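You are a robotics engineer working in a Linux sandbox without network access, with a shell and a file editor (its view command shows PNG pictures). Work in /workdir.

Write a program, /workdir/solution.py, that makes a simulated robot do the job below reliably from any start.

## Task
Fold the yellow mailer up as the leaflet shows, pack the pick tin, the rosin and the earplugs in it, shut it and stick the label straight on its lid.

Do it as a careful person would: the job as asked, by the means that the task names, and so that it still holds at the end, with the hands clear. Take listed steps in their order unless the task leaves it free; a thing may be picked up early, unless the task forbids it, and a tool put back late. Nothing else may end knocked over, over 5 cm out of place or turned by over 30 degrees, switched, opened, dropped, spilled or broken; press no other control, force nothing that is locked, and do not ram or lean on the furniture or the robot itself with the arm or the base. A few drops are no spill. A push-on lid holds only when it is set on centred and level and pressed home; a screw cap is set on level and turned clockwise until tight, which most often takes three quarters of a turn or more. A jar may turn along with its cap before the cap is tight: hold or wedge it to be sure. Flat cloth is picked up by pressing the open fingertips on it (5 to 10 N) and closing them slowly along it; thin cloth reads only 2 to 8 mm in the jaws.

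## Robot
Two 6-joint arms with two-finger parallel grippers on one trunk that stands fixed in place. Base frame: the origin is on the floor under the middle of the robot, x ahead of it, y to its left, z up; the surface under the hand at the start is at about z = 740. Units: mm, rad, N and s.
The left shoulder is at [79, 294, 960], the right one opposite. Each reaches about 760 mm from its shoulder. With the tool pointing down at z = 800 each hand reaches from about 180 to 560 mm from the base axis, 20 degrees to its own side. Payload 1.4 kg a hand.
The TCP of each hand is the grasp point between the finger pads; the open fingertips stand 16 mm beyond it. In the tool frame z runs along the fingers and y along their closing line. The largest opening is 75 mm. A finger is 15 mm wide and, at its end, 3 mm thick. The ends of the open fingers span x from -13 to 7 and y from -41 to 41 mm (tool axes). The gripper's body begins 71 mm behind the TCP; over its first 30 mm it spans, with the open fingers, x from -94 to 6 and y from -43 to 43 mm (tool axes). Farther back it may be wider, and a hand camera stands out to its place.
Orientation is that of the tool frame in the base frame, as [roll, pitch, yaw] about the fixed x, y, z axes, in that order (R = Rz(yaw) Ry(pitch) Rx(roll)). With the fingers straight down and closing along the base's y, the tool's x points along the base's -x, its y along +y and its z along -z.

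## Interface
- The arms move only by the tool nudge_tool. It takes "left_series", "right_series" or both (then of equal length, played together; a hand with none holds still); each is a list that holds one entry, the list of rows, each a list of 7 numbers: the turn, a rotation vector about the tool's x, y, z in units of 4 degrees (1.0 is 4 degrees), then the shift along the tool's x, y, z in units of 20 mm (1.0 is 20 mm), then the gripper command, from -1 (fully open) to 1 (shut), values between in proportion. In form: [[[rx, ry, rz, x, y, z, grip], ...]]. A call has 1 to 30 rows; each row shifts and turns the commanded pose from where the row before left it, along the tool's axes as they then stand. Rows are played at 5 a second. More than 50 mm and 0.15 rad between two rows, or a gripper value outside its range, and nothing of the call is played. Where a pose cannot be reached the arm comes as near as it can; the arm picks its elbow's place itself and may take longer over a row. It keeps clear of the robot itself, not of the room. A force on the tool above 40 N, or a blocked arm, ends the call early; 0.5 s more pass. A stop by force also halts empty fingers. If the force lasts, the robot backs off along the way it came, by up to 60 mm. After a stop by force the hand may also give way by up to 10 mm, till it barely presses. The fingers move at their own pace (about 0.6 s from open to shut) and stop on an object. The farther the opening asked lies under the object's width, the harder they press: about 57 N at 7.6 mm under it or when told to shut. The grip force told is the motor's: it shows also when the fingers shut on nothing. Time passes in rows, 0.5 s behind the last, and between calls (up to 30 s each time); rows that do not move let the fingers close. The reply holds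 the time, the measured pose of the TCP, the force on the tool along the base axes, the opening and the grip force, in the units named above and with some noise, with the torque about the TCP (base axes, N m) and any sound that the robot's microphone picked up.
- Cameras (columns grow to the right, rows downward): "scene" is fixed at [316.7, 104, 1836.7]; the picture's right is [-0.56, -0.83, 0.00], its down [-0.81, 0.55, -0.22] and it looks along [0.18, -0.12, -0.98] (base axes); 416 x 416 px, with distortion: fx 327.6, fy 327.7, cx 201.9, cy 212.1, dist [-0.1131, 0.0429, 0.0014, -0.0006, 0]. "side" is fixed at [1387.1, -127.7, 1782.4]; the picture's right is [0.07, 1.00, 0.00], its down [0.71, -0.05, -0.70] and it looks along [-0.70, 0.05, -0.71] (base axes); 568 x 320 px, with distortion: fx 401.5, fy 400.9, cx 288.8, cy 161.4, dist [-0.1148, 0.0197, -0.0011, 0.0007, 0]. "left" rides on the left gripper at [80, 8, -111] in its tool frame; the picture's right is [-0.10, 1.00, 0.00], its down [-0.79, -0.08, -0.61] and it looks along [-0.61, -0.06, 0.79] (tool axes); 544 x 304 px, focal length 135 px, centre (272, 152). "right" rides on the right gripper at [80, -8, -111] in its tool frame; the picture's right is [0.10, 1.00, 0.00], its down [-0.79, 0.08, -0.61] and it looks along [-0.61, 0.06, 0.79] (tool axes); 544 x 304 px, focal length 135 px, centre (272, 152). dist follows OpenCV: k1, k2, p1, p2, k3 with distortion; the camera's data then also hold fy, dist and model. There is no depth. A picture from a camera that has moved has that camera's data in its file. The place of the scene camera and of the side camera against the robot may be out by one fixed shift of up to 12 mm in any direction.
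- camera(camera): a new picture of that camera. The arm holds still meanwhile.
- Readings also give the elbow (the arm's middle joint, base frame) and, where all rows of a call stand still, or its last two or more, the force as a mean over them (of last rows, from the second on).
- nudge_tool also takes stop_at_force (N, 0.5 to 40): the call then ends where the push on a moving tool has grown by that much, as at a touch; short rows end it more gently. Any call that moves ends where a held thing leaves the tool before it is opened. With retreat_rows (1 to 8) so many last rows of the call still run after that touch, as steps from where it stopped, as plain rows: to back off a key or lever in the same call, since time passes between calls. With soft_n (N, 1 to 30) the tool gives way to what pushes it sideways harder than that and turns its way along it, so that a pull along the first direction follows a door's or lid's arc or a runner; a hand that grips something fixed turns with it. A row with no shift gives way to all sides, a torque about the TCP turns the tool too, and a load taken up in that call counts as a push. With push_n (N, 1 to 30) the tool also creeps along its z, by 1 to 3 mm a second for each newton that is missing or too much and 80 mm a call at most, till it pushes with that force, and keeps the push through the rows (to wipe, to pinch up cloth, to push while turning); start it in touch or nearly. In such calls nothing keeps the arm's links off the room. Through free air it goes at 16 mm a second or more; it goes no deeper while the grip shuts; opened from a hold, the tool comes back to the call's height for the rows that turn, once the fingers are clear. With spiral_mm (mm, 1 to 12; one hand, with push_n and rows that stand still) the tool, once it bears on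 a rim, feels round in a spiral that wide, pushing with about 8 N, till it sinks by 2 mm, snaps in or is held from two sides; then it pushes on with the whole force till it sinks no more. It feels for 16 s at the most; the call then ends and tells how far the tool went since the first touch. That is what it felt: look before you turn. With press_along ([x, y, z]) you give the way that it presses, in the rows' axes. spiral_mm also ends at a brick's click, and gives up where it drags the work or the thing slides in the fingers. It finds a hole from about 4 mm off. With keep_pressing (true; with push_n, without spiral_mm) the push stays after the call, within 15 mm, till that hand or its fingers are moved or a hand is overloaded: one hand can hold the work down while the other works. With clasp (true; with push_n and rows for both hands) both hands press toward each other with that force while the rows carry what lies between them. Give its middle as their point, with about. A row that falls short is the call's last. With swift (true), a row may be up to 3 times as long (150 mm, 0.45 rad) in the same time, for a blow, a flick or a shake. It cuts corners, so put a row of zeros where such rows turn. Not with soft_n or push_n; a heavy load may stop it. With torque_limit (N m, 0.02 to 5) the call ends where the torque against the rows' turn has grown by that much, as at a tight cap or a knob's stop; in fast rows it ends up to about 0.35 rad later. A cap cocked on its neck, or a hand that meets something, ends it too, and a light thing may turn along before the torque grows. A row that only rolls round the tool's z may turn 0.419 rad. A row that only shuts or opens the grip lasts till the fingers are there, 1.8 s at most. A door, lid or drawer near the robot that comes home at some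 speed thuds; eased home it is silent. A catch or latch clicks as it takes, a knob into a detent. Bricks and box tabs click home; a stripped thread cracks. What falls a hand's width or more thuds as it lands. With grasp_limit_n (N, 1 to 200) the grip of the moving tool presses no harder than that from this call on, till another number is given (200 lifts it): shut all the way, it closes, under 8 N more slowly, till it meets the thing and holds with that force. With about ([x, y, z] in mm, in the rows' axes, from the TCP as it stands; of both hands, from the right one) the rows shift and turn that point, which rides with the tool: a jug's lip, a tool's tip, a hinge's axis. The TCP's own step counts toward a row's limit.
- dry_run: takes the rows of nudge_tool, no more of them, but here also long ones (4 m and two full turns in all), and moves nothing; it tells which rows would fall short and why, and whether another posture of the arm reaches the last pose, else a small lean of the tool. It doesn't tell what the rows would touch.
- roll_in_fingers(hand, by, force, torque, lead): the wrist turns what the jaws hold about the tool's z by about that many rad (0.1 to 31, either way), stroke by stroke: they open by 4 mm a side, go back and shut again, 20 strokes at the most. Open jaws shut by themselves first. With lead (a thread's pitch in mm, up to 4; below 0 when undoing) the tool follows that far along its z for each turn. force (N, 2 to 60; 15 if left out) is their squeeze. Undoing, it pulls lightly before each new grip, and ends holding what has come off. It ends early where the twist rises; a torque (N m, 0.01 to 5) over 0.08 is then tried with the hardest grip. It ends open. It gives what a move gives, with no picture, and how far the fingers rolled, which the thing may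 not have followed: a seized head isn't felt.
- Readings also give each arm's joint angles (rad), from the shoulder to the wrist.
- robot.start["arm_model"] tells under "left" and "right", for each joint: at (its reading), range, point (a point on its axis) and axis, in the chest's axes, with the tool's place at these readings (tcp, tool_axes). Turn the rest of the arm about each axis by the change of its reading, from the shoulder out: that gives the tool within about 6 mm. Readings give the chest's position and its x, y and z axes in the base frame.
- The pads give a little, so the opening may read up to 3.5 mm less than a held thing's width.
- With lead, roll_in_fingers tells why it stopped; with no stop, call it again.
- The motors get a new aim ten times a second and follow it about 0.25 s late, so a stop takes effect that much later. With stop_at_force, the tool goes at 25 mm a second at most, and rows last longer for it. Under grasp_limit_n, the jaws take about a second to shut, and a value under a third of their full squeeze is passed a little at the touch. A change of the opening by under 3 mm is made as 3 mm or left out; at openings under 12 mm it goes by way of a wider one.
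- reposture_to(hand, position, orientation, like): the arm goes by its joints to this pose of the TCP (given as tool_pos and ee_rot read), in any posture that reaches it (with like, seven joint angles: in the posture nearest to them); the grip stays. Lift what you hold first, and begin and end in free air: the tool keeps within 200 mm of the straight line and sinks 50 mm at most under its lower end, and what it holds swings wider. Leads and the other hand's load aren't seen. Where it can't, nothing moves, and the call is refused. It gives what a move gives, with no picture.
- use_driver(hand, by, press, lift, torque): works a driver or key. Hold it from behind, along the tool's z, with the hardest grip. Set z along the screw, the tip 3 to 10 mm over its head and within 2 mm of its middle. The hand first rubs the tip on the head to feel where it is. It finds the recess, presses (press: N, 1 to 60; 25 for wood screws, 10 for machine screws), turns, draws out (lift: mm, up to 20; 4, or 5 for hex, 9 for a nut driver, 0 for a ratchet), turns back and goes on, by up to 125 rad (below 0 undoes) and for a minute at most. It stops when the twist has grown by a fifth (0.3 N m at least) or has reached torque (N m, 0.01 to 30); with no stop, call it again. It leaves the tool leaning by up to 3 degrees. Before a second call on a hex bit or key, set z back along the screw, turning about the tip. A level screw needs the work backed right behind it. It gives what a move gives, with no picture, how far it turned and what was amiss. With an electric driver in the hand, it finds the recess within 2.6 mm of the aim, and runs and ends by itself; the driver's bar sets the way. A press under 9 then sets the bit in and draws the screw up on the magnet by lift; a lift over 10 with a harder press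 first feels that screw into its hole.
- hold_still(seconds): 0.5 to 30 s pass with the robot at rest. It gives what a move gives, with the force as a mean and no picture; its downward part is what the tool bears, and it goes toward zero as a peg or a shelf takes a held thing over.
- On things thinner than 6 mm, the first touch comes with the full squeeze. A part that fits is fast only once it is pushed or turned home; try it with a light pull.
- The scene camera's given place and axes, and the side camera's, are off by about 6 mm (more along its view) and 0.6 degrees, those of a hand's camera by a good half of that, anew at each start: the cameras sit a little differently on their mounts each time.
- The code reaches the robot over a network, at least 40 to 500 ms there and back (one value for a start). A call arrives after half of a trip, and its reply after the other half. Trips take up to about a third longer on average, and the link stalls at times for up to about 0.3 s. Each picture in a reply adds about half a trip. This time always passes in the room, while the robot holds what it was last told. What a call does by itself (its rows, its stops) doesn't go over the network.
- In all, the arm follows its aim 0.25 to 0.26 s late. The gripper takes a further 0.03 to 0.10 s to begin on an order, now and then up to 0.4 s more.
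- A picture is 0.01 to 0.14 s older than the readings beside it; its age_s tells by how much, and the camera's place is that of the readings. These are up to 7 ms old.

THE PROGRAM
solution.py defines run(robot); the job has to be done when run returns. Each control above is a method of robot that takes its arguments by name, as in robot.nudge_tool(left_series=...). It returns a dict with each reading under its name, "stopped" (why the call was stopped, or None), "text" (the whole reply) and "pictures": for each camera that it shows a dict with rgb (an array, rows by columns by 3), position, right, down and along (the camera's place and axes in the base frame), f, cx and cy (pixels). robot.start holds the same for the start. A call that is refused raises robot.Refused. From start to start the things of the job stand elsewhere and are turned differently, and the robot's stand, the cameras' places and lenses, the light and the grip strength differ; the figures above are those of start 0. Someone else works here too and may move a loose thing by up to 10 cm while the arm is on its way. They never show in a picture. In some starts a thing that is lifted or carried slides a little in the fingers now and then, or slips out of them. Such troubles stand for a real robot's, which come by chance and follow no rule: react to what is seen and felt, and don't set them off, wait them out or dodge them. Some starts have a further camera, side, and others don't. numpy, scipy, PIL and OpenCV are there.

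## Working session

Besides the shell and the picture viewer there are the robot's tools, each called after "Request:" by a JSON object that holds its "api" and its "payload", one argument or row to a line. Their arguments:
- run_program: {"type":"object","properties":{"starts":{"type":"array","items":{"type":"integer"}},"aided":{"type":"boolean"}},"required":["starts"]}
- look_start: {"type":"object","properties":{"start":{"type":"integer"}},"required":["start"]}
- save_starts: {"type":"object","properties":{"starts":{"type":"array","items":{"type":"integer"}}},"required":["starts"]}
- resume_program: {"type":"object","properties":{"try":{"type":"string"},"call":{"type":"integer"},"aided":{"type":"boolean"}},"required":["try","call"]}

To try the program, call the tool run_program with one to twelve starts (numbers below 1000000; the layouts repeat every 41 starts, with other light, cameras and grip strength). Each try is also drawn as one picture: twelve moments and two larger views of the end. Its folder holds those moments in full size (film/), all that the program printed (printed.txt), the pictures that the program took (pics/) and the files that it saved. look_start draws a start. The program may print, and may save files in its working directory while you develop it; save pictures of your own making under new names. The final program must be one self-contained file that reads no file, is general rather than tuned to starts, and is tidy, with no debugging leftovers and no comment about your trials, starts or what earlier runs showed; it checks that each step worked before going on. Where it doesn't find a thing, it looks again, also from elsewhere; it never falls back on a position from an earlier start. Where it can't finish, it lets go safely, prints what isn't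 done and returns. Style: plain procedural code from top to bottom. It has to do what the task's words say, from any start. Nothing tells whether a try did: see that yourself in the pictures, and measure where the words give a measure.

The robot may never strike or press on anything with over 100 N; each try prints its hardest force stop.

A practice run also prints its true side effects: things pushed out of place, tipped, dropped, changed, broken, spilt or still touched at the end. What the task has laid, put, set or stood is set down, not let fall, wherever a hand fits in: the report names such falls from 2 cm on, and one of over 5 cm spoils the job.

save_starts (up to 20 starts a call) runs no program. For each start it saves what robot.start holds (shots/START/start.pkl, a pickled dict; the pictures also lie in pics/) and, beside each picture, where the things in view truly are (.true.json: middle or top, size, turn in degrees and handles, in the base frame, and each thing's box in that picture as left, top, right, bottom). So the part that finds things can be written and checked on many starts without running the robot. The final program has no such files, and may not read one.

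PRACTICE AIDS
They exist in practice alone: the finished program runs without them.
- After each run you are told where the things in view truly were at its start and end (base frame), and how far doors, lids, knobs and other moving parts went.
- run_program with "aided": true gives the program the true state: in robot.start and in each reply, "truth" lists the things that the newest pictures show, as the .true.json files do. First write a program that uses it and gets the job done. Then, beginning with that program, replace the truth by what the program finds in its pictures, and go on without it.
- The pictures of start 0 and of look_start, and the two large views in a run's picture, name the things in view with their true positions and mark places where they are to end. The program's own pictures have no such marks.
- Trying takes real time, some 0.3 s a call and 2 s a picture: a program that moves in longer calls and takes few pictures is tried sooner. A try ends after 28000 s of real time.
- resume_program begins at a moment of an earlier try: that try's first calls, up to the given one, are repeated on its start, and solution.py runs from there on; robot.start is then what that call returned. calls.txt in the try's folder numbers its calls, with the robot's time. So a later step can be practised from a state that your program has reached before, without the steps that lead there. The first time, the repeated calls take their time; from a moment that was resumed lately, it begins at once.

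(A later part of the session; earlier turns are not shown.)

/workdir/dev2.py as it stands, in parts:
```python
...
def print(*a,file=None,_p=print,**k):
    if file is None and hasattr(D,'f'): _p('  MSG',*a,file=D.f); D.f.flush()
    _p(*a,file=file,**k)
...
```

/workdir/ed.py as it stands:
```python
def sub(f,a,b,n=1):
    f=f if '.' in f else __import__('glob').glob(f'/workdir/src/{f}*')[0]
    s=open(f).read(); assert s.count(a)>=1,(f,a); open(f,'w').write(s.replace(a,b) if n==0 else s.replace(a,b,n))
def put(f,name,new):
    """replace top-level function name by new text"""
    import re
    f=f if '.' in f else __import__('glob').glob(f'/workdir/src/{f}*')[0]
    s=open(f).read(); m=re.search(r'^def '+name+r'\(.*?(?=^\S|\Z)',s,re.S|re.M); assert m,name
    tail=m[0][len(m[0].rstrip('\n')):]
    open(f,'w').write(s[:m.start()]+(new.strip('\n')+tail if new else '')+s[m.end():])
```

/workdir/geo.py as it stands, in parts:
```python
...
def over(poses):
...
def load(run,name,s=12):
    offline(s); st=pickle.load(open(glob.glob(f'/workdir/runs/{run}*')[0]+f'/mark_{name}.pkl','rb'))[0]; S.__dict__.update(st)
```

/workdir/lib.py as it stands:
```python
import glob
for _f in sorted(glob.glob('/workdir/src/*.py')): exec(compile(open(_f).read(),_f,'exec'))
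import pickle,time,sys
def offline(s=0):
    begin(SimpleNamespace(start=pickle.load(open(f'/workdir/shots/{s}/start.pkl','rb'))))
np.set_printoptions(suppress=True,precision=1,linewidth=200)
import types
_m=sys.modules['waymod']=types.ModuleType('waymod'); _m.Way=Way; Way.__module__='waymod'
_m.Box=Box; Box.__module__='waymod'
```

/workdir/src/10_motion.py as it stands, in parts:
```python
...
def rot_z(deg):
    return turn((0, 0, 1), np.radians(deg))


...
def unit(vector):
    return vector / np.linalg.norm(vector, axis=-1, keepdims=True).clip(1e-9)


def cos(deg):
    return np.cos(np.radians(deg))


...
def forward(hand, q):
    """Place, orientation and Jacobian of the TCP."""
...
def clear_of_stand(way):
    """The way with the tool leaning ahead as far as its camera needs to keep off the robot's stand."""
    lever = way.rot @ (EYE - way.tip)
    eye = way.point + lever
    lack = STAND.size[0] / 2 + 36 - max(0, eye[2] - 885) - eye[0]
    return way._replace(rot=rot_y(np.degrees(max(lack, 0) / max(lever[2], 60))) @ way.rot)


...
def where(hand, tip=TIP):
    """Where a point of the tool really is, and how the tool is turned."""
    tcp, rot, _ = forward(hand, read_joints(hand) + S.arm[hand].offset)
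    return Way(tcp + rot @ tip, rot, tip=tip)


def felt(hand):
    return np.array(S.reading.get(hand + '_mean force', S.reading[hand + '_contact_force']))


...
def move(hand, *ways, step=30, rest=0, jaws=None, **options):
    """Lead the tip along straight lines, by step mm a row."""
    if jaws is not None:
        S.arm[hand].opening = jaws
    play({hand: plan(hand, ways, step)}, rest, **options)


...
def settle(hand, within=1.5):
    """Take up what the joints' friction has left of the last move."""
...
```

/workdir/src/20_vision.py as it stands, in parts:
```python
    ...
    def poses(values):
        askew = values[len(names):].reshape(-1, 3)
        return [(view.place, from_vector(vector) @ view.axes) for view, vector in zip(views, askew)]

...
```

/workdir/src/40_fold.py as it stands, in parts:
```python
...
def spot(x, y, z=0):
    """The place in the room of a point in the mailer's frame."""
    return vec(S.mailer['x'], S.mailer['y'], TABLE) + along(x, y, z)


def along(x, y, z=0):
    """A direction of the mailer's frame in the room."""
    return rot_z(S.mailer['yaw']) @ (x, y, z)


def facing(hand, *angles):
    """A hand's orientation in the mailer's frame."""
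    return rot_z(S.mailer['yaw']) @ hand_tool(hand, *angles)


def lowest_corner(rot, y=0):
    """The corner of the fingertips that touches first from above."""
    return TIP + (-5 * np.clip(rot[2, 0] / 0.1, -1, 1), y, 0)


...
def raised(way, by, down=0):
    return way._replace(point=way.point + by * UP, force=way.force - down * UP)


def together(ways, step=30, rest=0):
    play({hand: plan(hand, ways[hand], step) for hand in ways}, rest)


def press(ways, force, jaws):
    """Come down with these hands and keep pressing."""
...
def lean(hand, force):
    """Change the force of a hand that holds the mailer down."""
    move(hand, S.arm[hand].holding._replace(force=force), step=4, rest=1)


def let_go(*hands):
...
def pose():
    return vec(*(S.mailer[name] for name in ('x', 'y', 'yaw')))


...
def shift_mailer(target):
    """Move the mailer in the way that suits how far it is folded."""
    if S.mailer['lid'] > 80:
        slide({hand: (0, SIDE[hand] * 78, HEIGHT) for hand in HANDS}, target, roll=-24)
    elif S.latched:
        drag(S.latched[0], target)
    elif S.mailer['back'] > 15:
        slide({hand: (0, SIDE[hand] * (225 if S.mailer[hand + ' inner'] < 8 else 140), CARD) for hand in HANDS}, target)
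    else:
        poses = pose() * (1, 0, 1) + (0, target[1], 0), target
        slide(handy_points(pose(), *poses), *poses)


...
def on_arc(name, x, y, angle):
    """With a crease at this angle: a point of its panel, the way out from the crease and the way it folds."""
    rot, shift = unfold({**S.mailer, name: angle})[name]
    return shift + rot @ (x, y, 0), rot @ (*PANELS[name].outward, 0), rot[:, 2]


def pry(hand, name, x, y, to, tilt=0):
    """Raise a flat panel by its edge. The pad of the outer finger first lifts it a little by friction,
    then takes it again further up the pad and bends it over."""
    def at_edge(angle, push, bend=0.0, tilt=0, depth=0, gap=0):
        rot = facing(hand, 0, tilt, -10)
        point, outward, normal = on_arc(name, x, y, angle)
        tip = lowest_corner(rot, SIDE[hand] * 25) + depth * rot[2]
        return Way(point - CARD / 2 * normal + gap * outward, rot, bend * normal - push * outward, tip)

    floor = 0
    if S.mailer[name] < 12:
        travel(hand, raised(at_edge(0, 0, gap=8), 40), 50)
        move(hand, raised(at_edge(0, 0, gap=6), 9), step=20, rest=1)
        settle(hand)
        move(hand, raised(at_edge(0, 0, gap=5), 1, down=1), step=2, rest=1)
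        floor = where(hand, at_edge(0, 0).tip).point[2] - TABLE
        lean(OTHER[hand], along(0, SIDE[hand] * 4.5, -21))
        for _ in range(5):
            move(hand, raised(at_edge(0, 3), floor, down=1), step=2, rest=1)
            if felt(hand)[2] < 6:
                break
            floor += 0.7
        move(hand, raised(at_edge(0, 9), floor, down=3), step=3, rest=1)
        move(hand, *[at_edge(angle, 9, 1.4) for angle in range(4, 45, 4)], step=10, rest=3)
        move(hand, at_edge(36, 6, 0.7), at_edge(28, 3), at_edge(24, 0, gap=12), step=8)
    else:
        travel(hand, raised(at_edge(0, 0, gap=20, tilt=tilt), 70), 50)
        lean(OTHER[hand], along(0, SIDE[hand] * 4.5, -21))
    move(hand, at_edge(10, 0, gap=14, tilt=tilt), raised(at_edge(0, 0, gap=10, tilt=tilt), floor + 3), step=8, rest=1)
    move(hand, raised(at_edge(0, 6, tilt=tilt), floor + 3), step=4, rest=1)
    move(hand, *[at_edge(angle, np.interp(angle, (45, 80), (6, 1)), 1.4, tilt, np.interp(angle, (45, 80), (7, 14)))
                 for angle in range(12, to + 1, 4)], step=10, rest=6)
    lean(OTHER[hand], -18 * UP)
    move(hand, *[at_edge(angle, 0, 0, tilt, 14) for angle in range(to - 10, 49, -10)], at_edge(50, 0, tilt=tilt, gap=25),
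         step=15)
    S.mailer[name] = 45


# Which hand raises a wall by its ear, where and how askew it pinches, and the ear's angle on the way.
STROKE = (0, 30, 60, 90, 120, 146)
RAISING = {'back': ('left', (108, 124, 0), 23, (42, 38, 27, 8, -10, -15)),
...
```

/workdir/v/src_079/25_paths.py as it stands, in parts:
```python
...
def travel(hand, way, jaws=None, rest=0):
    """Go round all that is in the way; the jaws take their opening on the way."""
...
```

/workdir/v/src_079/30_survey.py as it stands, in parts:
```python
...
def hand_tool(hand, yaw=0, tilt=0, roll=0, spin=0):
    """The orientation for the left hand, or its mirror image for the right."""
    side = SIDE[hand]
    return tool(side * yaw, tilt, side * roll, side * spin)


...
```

```bash
cd /workdir; python - <<'E'
from ed import *
put('40','slide','''
def slide(points, *poses, force=9, roll=-10):
    """Slide the mailer through these poses under the fingertips of both hands; a hand that lags pushes harder."""
    def fingertip(hand):
        return Way(spot(*points[hand]), rot_z(S.mailer['yaw'] - middle) @ hand_tool(hand, 0, 0, roll))

    middle, push, extra = (S.mailer['yaw'] + poses[-1][2]) / 2, {}, dict.fromkeys(HANDS, np.zeros(3))
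    press({hand: fingertip(hand) for hand in HANDS}, force, SHUT)
    height = {hand: (where(hand).point - fingertip(hand).point)[2] + 0.4 * force for hand in HANDS}
    path = [place for start, end in zip([pose(), *poses], poses)
            for place in np.linspace(start, end, 2 + int(np.linalg.norm((end - start) * (1, 1, 4)) / 16))[1:]]
    for number, place in enumerate(path + path[-1:] * 4):
        S.mailer.update(zip(('x', 'y', 'yaw'), place))
        for hand in HANDS:
            before, S.arm[hand].holding = S.arm[hand].holding, raised(fingertip(hand), height[hand])
            if number < len(path):
                push[hand] = force * (0.33 * unit((S.arm[hand].holding.point - before.point) * (1, 1, 0)) - UP)
        together({hand: [S.arm[hand].holding._replace(force=push[hand] + extra[hand])] for hand in HANDS}, step=8)
        miss = {hand: (spot(*points[hand]) - where(hand).point) * (1, 1, 0) for hand in HANDS}
        if number >= len(path) - 1 and max(map(np.linalg.norm, miss.values())) < 3.5:
            break
        extra = {hand: limited(extra[hand] + miss[hand] / 9, 0.55 * force) for hand in HANDS}
    let_go(*HANDS)
''')
sub('10','''def cos(deg):''','''def limited(vector, size):
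    return unit(vector) * min(np.linalg.norm(vector), size)


def cos(deg):''')
sub('40','target, roll=-24)','target, force=6, roll=-24)')
sub('10','+ 36 - max(0, eye[2] - 885)','+ 47 - max(0, eye[2] - 885)')
put('40','pry','''
def pry(hand, name, x, y, to, tilt=0):
    """Raise a flat panel by its edge. The pad of the outer finger first lifts it a little by friction,
    then takes it again further up the pad and bends it over."""
    def at_edge(angle, push, bend=0.0, tilt=0, depth=0, gap=0):
        rot = facing(hand, 0, tilt, -10)
        point, outward, normal = on_arc(name, x, y, angle)
        tip = lowest_corner(rot, SIDE[hand] * 25) + depth * rot[2]
        return Way(point - CARD / 2 * normal + gap * outward + floor * UP, rot, bend * normal - push * outward, tip)

    def slipped(angle):
        way = at_edge(angle, 0)
        return np.linalg.norm(way.point - where(hand, way.tip).point) > 22

    floor, flat = 0, S.mailer[name] < 12
    travel(hand, raised(at_edge(0, 0, gap=8 if flat else 20, tilt=0 if flat else tilt), 40 if flat else 70), 50)
    lean(OTHER[hand], along(0, SIDE[hand] * 4.5, -21))
    for firm in (4, 6, 8) if flat else ():
        move(hand, raised(at_edge(0, 0, gap=7), 9), step=20, rest=1)
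        settle(hand, 3)
        move(hand, raised(at_edge(0, 0, gap=6), 1, down=firm), step=2, rest=1)
        floor = where(hand, at_edge(0, 0).tip).point[2] - TABLE + 1
        for _ in range(5):
            move(hand, raised(at_edge(0, 3), 0, down=1.5), step=2, rest=1)
            if felt(hand)[2] < 7:
                break
            floor += 0.7
        move(hand, raised(at_edge(0, 9), 0, down=3), step=3, rest=1)
        if not slipped(0):
            move(hand, *[at_edge(angle, 9, 1.4) for angle in range(4, 45, 4)], step=10, rest=3)
        lifted = not slipped(44)
        move(hand, *[at_edge(36, 6, 0.7)] * lifted, at_edge(28, 3), at_edge(24, 0, gap=12), step=8)
        if lifted:
            break
    move(hand, at_edge(10, 0, gap=14, tilt=tilt), raised(at_edge(0, 0, gap=10, tilt=tilt), 3), step=8, rest=1)
    move(hand, raised(at_edge(0, 6, tilt=tilt), 3), step=4, rest=1)
    move(hand, *[at_edge(angle, np.interp(angle, (45, 80), (6, 1)), 1.4, tilt, np.interp(angle, (45, 80), (7, 14)))
                 for angle in range(12, to + 1, 4)], step=10, rest=6)
    lean(OTHER[hand], -18 * UP)
    move(hand, *[at_edge(angle, 0, 0, tilt, 14) for angle in range(to - 10, 49, -10)], at_edge(50, 0, tilt=tilt, gap=25),
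         step=15)
    S.mailer[name] = 45
''')
E
cat > t2.py <<'E'
exec(open('/workdir/dev2.py').read())
for d in sorted(glob.glob('runs/081_*')):
    T,S.arm=pickle.load(open(d+'/trace.pkl','rb')); out=[]
    for e in T:
        for k in ('pry:207','pry:214'):
            if k in e['st']:
                h=max(HANDS,key=lambda h:e[h]['want'][2]); t,r,_=forward(h,e[h]['q']); g,gr,_=forward(h,e[h]['goal']); R=rot_z(-e['m']['yaw']); m=R@(t+r@TIP-g-gr@TIP)
                a=[e['m'][c] for c in ('left back ear','right front ear','left inner','right inner')]; c=('LBE','RFE','LI','RI'); i=(2 if 'fold_side' in e['st'] else 0)+(h=='right')
                out.append(f"{'| '+c[i] if k[-1]=='7' else ''} e{np.linalg.norm(m):.0f} a{a[i]:.0f}")
    print(d[14:],*out)
E
python t2.py; python o2.py 081 fold_sides 26 18 10 3| cut -c1-1900
```

```text
0 | LBE e5 a38  e3 a86 | RFE e24 a67  e3 a82 | LI e7 a30  e8 a95  e8 a96 | RI e5 a24  e11 a97  e11 a97
1 | LBE e3 a42  e5 a86 | RFE e26 a67  e2 a82
10 | LBE e38 a0  e7 a0 | LBE e8 a36  e5 a91 | RFE e5 a34  e11 a73 | LI e9 a26  e5 a105  e5 a106 | RI e7 a18  e10 a101  e10 a102
12 | LBE e3 a43  e4 a86 | RFE e22 a66  e3 a82
14 | LBE e8 a47  e4 a84 | RFE e24 a66  e3 a81
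18 | LBE e4 a39  e3 a83 | RFE e24 a69  e2 a86 | LI e4 a27  e6 a96  e6 a97 | RI e6 a24  e12 a96  e12 a97
19
2 | LBE e4 a39  e3 a85 | RFE e25 a70  e8 a77 | LI e22 a38  e7 a95  e7 a95 | RI e6 a24  e9 a99  e9 a99
26 | LBE e9 a30  e4 a84 | RFE e12 a25  e8 a71 | LI e6 a22  e5 a104  e5 a105 | RI e14 a13  e18 a81  e18 a82
3 | LBE e4 a43  e5 a82 | RFE e21 a63  e4 a81 | LI e7 a22  e15 a95  e15 a95 | RI e9 a16  e16 a98  e16 a99
5 | LBE e40 a0  e8 a0 | LBE e37 a0  e4 a0 | LBE e39 a0  e6 a0 | LBE e40 a0  e8 a0 | LBE e39 a0  e5 a0
7 | LBE e5 a40  e5 a83 | RFE e20 a61  e6 a76 | LI e23 a34  e10 a93  e10 a93 | RI e5 a20  e7 a100  e8 a100
## 10 
@374 left side (399,-2,2.0) LI59 [0.5 0.6 0.6 LI-6] @411  (397,-1,3.0) LI34 LO49 [0.6 0.6 0.6 x+3 y+3] @441  (403,-4,1.0) LFE90 LBE90 LO90 LI109 LR71 [0.6 x+3 y+3 LI-25] @490  ! 514 a79>fold_side:402>latch:379  click, click (403,-5,1.0) front88 back87 LR88 LI92 [0.7 x+3 y+4] 
@526 right side (403,-5,1.0) RI57 [0.7 x+3 y+6] @552  (404,-5,1.0) RI40 RO46 [0.7 y+5 RO-6] @573  ! 589 a79>fold_side:402>latch:383  click, click (404,-6,1.0) RFE90 RBE90 RO90 RI96 RR83 [0.7 x+3 y+5 RR-14 RI-14] 
@600 packing pick tin (404,-5,1.0)  [0.7 x+4 y+4] in box pick tin [1.0, -29.1, 11.0] tilt 0 seen True 
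@629 packing rosin (404,-5,1.0)  [0.7 y+6] in box rosin [-1.8, 34.1, 11.0] tilt 0 seen True 
@660 packing earplugs (404,-5,1.0)  [0.7 y+5] in box earplugs [8.3, -21.3, 28.0] tilt 0 seen True rosin [-3.0, 35.0, 11.0] yaw -1.0 tilt 0; earplugs [8.0, -21.0, 28.0] yaw -2.0 tilt 0; pick tin [2.0, -30.0, 11.0] yaw -1.0 tilt 0; label [-89.0, -425.0, 75.0] yaw 32.0 tilt 0 
@689 left wing (400,-4,1.0) LW96 [0.7 y+4] 
@710 right wing (395,-3,-0.0) RW92 [0.7 y+4 RW-92] 
@731 bending tuck flap (395,-5,-2.0) tuck48 [0.5 0.6 0.5 y+6 back-57 tuck+58 LFE-6 LBE+17 RBE+19 RW+16 RR+6 RI-8] 
@760 shutting lid (251,-21,20.0) lid18 [0.3 0.7 front+16 LW-95 RW-67 RR-39 RI-26] @780  ! 791 a79>shut_lid:71  ["left hand out of reach, row 2 (row 2: the arm would meet the robot's body; short by 3.0 mm and 0.052 rad)"] (216,-51,-1.0) lid45 tuck0 [0.6 0.7 y+4 front+17 LBE-7 LR-25 LI-15 RBE-11 RO-10 RI-6] @804  ! 809 a79>shut_lid:66  ["left hand out of reach, row 8 (row 8: the arm would meet the robot's body; short by 9.0 mm and 0.017 rad)"] (215,-50,-1.0) lid60 [0.7 x+4 y+5 lid-11] @817  ! 820 a79>shut_lid:64  ["left hand out of reach, row 1 (row 1: the arm would meet the robot's body; short by 5.0 mm and 0.017 rad)"] (216,-50,-1.0) lid56 tuck9 [0.8 x+3 y+6 tuck-11] FAILED GiveUp('shutting the lid') shut_box:44>achieve:78>achieve:93 end call 828 t 1990 real 2938 cpu 182 
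## 18 
@352 left side (408,-7,-4.7) LI53 [0.8] @376  (408,-7,-4.7) LI38 LO46 [0.8] @397  ! 421 a79>fold_side:402>latch:383 stopped in row 3 (right hand): the force on the tool passed its limit at 40 N (the reading [] ! 429 a79>fold_side:402>latch:383  click, click (407,-14,-4.7) front88 back87 LFE90 LBE90 LO90 LI92 LR87 [0.8 front-7 LBE-6 LR-14 LI-7] 
@440 right side (407,-14,-4.7) RI53 [0.8] @466  (407,-13,-4.7) RI42 RO44 [0.8] @488  ! 505 a79>fold_side:402>latch:383  click, click (407,-13,-4.7) RBE90 RO90 RI95 RR84 [0.8 RI-7] (392,14,0.3)  [0.8] 
@530 packing pick tin (392,14,0.3)  [0.8] in box pick tin [-2.7, -20.9, 11.0] tilt 0 seen True 
@569 packing rosin (391,15,-0.7)  [0.8] in box rosin [-1.2, 44.0, 11.0] tilt 0 seen True 
@597 packing earplugs (391,15,-0.7)  [0.8] in box earplugs [2.7, -15.1, 28.0] tilt 0 seen True rosin [-1.0, 44.0, 11.0] yaw 0.0 tilt 0; earplugs [3.0, -15.0, 28.0] yaw -2.0 tilt 0; pick tin [-0.0, -25.0, 11.0] yaw 0.0 tilt 0; label [11.0, -422.0, 75.0] yaw -12.0 tilt 0 
@626 left wing (390,15,-0.7) LW86 [0.8] 
@647 right wing (385,15,-0.7) RW92 [0.8 RW-92] 
@667 bending tuck flap (385,14,-1.7) tuck46 [0.7 tuck+70] 
@686 shutting lid (342,17,4.3) tuck40 lid57 [0.7] @701  ! 710 a79>shut_lid:71  ["left hand out of reach, row 7 (row 7: the arm would meet the robot's body; short by 23.0 mm and 0.087 rad)"] ! 712 a82>withdraw:74  ["left hand out of reach, row 1 (row 1: the arm would meet the robot's body; short by 5.0 mm and 0.0 rad)"] (342,17,4.3) lid87 [0.7 lid-32] rosin [2.0, 46.0, 11.0] yaw -1.0 tilt 0; earplugs [7.0, -15.0, 28.0] yaw -2.0 tilt 0; pick tin [2.0, -25.0, 11.0] yaw -1.0 tilt 0; label [22.0, -428.0, 75.0] yaw -17.0 tilt 0 ! 725 put_at:163>slide:121>together:34  ['left hand out of reach, row 1 (row 1: the arm would meet the other arm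; short by 4.0 mm and 0.0 rad) FAILED Mishap('a pose was out of reach') label_box:48>put_at:163>slide:121>together:34>play:275 end call 725 t 1448 real 2056 cpu 51 
## 26 
@409 left side (405,91,-1.1) LI57 [0.7 LI-6] @436  (405,91,-1.1) LI34 LO49 [0.7] @457  (411,90,-3.1) LFE87 LI70 LR43 [0.7] @509  ! 528 a79>fold_side:402>latch:383  click, click (406,91,-4.1) front88 back87 LBE90 LO90 LR85 LI94 [0.7 x+3] 
@539 right side (404,96,2.9)  [0.8 y+3] (404,96,2.9) RR6 RI44 [0.8 y+3 RR-6] @578  (404,96,2.9) RR0 RI39 RO41 [0.8 y+3 RI+10] @600  ! 627 a79>fold_side:402>latch:383 stopped in row 8 (right hand): the arm was blocked; the commanded pose is now the measured [] ! 630 a79>fold_side:402>latch:383 stopped in row 8 (right hand): the arm was blocked; the commanded pose is now the measured [] ! 633 a79>fold_side:402>latch:383 stopped in row 7 (right hand): the force on the tool passed its limit at 40 N (the reading [] ! 636 a79>fold_side:402>latch:383 stopped in row 8 (right hand): the arm was blocked; the commanded pose is now the measured [] ! 639 a79>fold_side:402>latch:383 stopped in row 8 (right hand): the arm was blocked; the commanded pose is now the measured [] ! 642 a79>fold_side:402>latch:383 stopped in row 7 (right hand): the arm was blocked; the commanded pose is now the measured [] (420,113,8.9) RI46 [0.8 x+3 y+3] @654  (406,98,2.9)  [0.8] ! 686 a79>fold_side:402>latch:383  click, click (403,98,4.9) RFE90 RO90 RI87 RR93 [0.7] (391,14,0.9)  [0.8] 
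@711 packing pick tin (392,11,0.9)  [0.8] in box pick tin [-2.4, -22.0, 11.0] tilt 0 seen True 
@740 packing rosin (392,11,0.9)  [0.8] in box rosin [0.7, 38.0, 11.0] tilt 0 seen True 
@768 packing earplugs (392,11,0.9)  [0.8] in box earplugs [-14.3, -17.8, 28.0] tilt 0 seen True rosin [1.0, 38.0, 11.0] yaw 0.0 tilt 0; earplugs [-14.0, -18.0, 28.0] yaw 0.0 tilt 0; pick tin [-0.0, -26.0, 11.0] yaw 1.0 tilt 0; label [52.0, -312.0, 75.0] yaw -29.0 tilt 0 
@801 left wing (390,11,1.9) LW88 [0.8] 
@820 right wing (386,10,1.9) RW92 [0.8] 
@841 bending tuck flap (385,8,0.9) tuck43 [0.7 tuck+60] 
@860 shutting lid (396,17,-3.1) tuck47 lid68 [0.7 x+3 lid-16] @875  (440,20,-11.1) lid26 tuck37 [0.8 y+3 lid+16] @890  (441,24,-13.1) lid67 tuck45 [0.8 x+3 lid-10] @905  (471,17,-14.1) lid61 [0.8 y+3] FAILED GiveUp('shutting the lid') shut_box:44>achieve:78>achieve:93 end call 920 t 1778 real 2729 cpu 66 
## 3 
@392 left side (392,-1,3.0) LI52 [0.6 0.7] @423  (393,-1,3.0) LI40 LO45 [0.6] @444  (393,-2,3.0) LBE90 LO90 LI106 LR73 [0.7 LBE-6 LR-11 LI-25] @493  ! 514 a79>fold_side:402>latch:382  click, click (391,-5,4.0) front88 back87 LR83 LI96 [0.7 front-6 LI-10] 
@526 right side (390,-5,4.0) RI54 [0.7] @552  (391,-5,4.0) RI42 RO44 [0.7] @574  ! 591 a79>fold_side:402>latch:383  click, click (391,-4,4.0) RO90 RI92 RR88 [0.8] 
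@602 packing pick tin ! 616 a79>pack:97>travel:123 stopped in row 19 (left hand): the held thing left the tool; the commanded pose is now the thud (391,-4,4.0)  [0.8] @627  (388,-15,3.0)  [0.7] in box pick tin [0.5, -15.0, 11.0] tilt 0 seen True 
@660 packing rosin (388,-15,3.0)  [0.7] in box rosin [7.3, 35.8, 19.0] tilt 23 seen True 
@688 packing earplugs (388,-15,3.0)  [0.8] in box earplugs [-1.7, -20.0, 28.0] tilt 0 seen True rosin [7.0, 36.0, 19.0] yaw 0.0 tilt 23; earplugs [-2.0, -20.0, 28.0] yaw -1.0 tilt 0; pick tin [1.0, -15.0, 11.0] yaw 0.0 tilt 0; label [55.0, -498.0, 75.0] yaw -15.0 tilt 0 
@717 left wing (387,-15,4.0) LW92 [0.8] 
@738 right wing (384,-16,4.0) RW95 [0.7 RW-95] 
@759 bending tuck flap (384,-17,4.0) tuck47 [0.6 tuck+22] 
@777 shutting lid ! 786 a79>shut_lid:71 stopped in row 9 (left hand): the arm was blocked (hand on something outside); the command [] (341,-16,9.0) tuck40 lid85 [0.7 y+3 lid-31 tuck+6] rosin [10.0, 37.0, 11.0] yaw -1.0 tilt 0; earplugs [0.0, -19.0, 28.0] yaw -2.0 tilt 0; pick tin [3.0, -16.0, 11.0] yaw -1.0 tilt 0; label [49.0, -507.0, 75.0] yaw -21.0 tilt 0 (382,-51,21.0) lid55 [0.6 0.7 x-5 front+8 LW-91 RFE+13 RR-60 RI-26] (409,-74,21.0)  [0.7] (436,-98,21.0)  [0.7] (418,-108,18.0) lid75 [0.6 lid-18] rosin [14.0, 40.0, 11.0] yaw 0.0 tilt 0; earplugs [8.0, -16.0, 28.0] yaw 1.0 tilt 0; pick tin [8.0, -14.0, 11.0] yaw 2.0 tilt 0; label [12.0, -23.0, 108.0] yaw -1.0 tilt 34 end call 888 t 1779 real 2671 cpu 94 
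```

```bash
cd /workdir; ls; wc -l src/*
```

```text
__pycache__
a.txt
b.txt
build.py
cal1.pkl
cal1.py
cal2.py
cal3.py
cam.py
chk.py
dev.py
dev2.py
devlib.py
ed.py
fake.py
fake2.py
fit0.py
fk.sh
geo.py
hv.py
kin.py
lag.py
lib.py
maps.py
mont.py
o.sh
o2.py
ov.py
pics
reach.py
runs
shots
show.py
sim.py
solution.py
src
start0
t.py
t2.py
tk.py
tkv.py
top.py
tr.py
truth.py
v
zoom.py
  337 src/10_motion.py
  408 src/20_vision.py
  123 src/25_paths.py
   52 src/30_survey.py
   87 src/35_things.py
   61 src/38_observe.py
  415 src/40_fold.py
  109 src/50_pack.py
   84 src/60_lid.py
   55 src/70_label.py
   65 src/90_run.py
 1796 total
```

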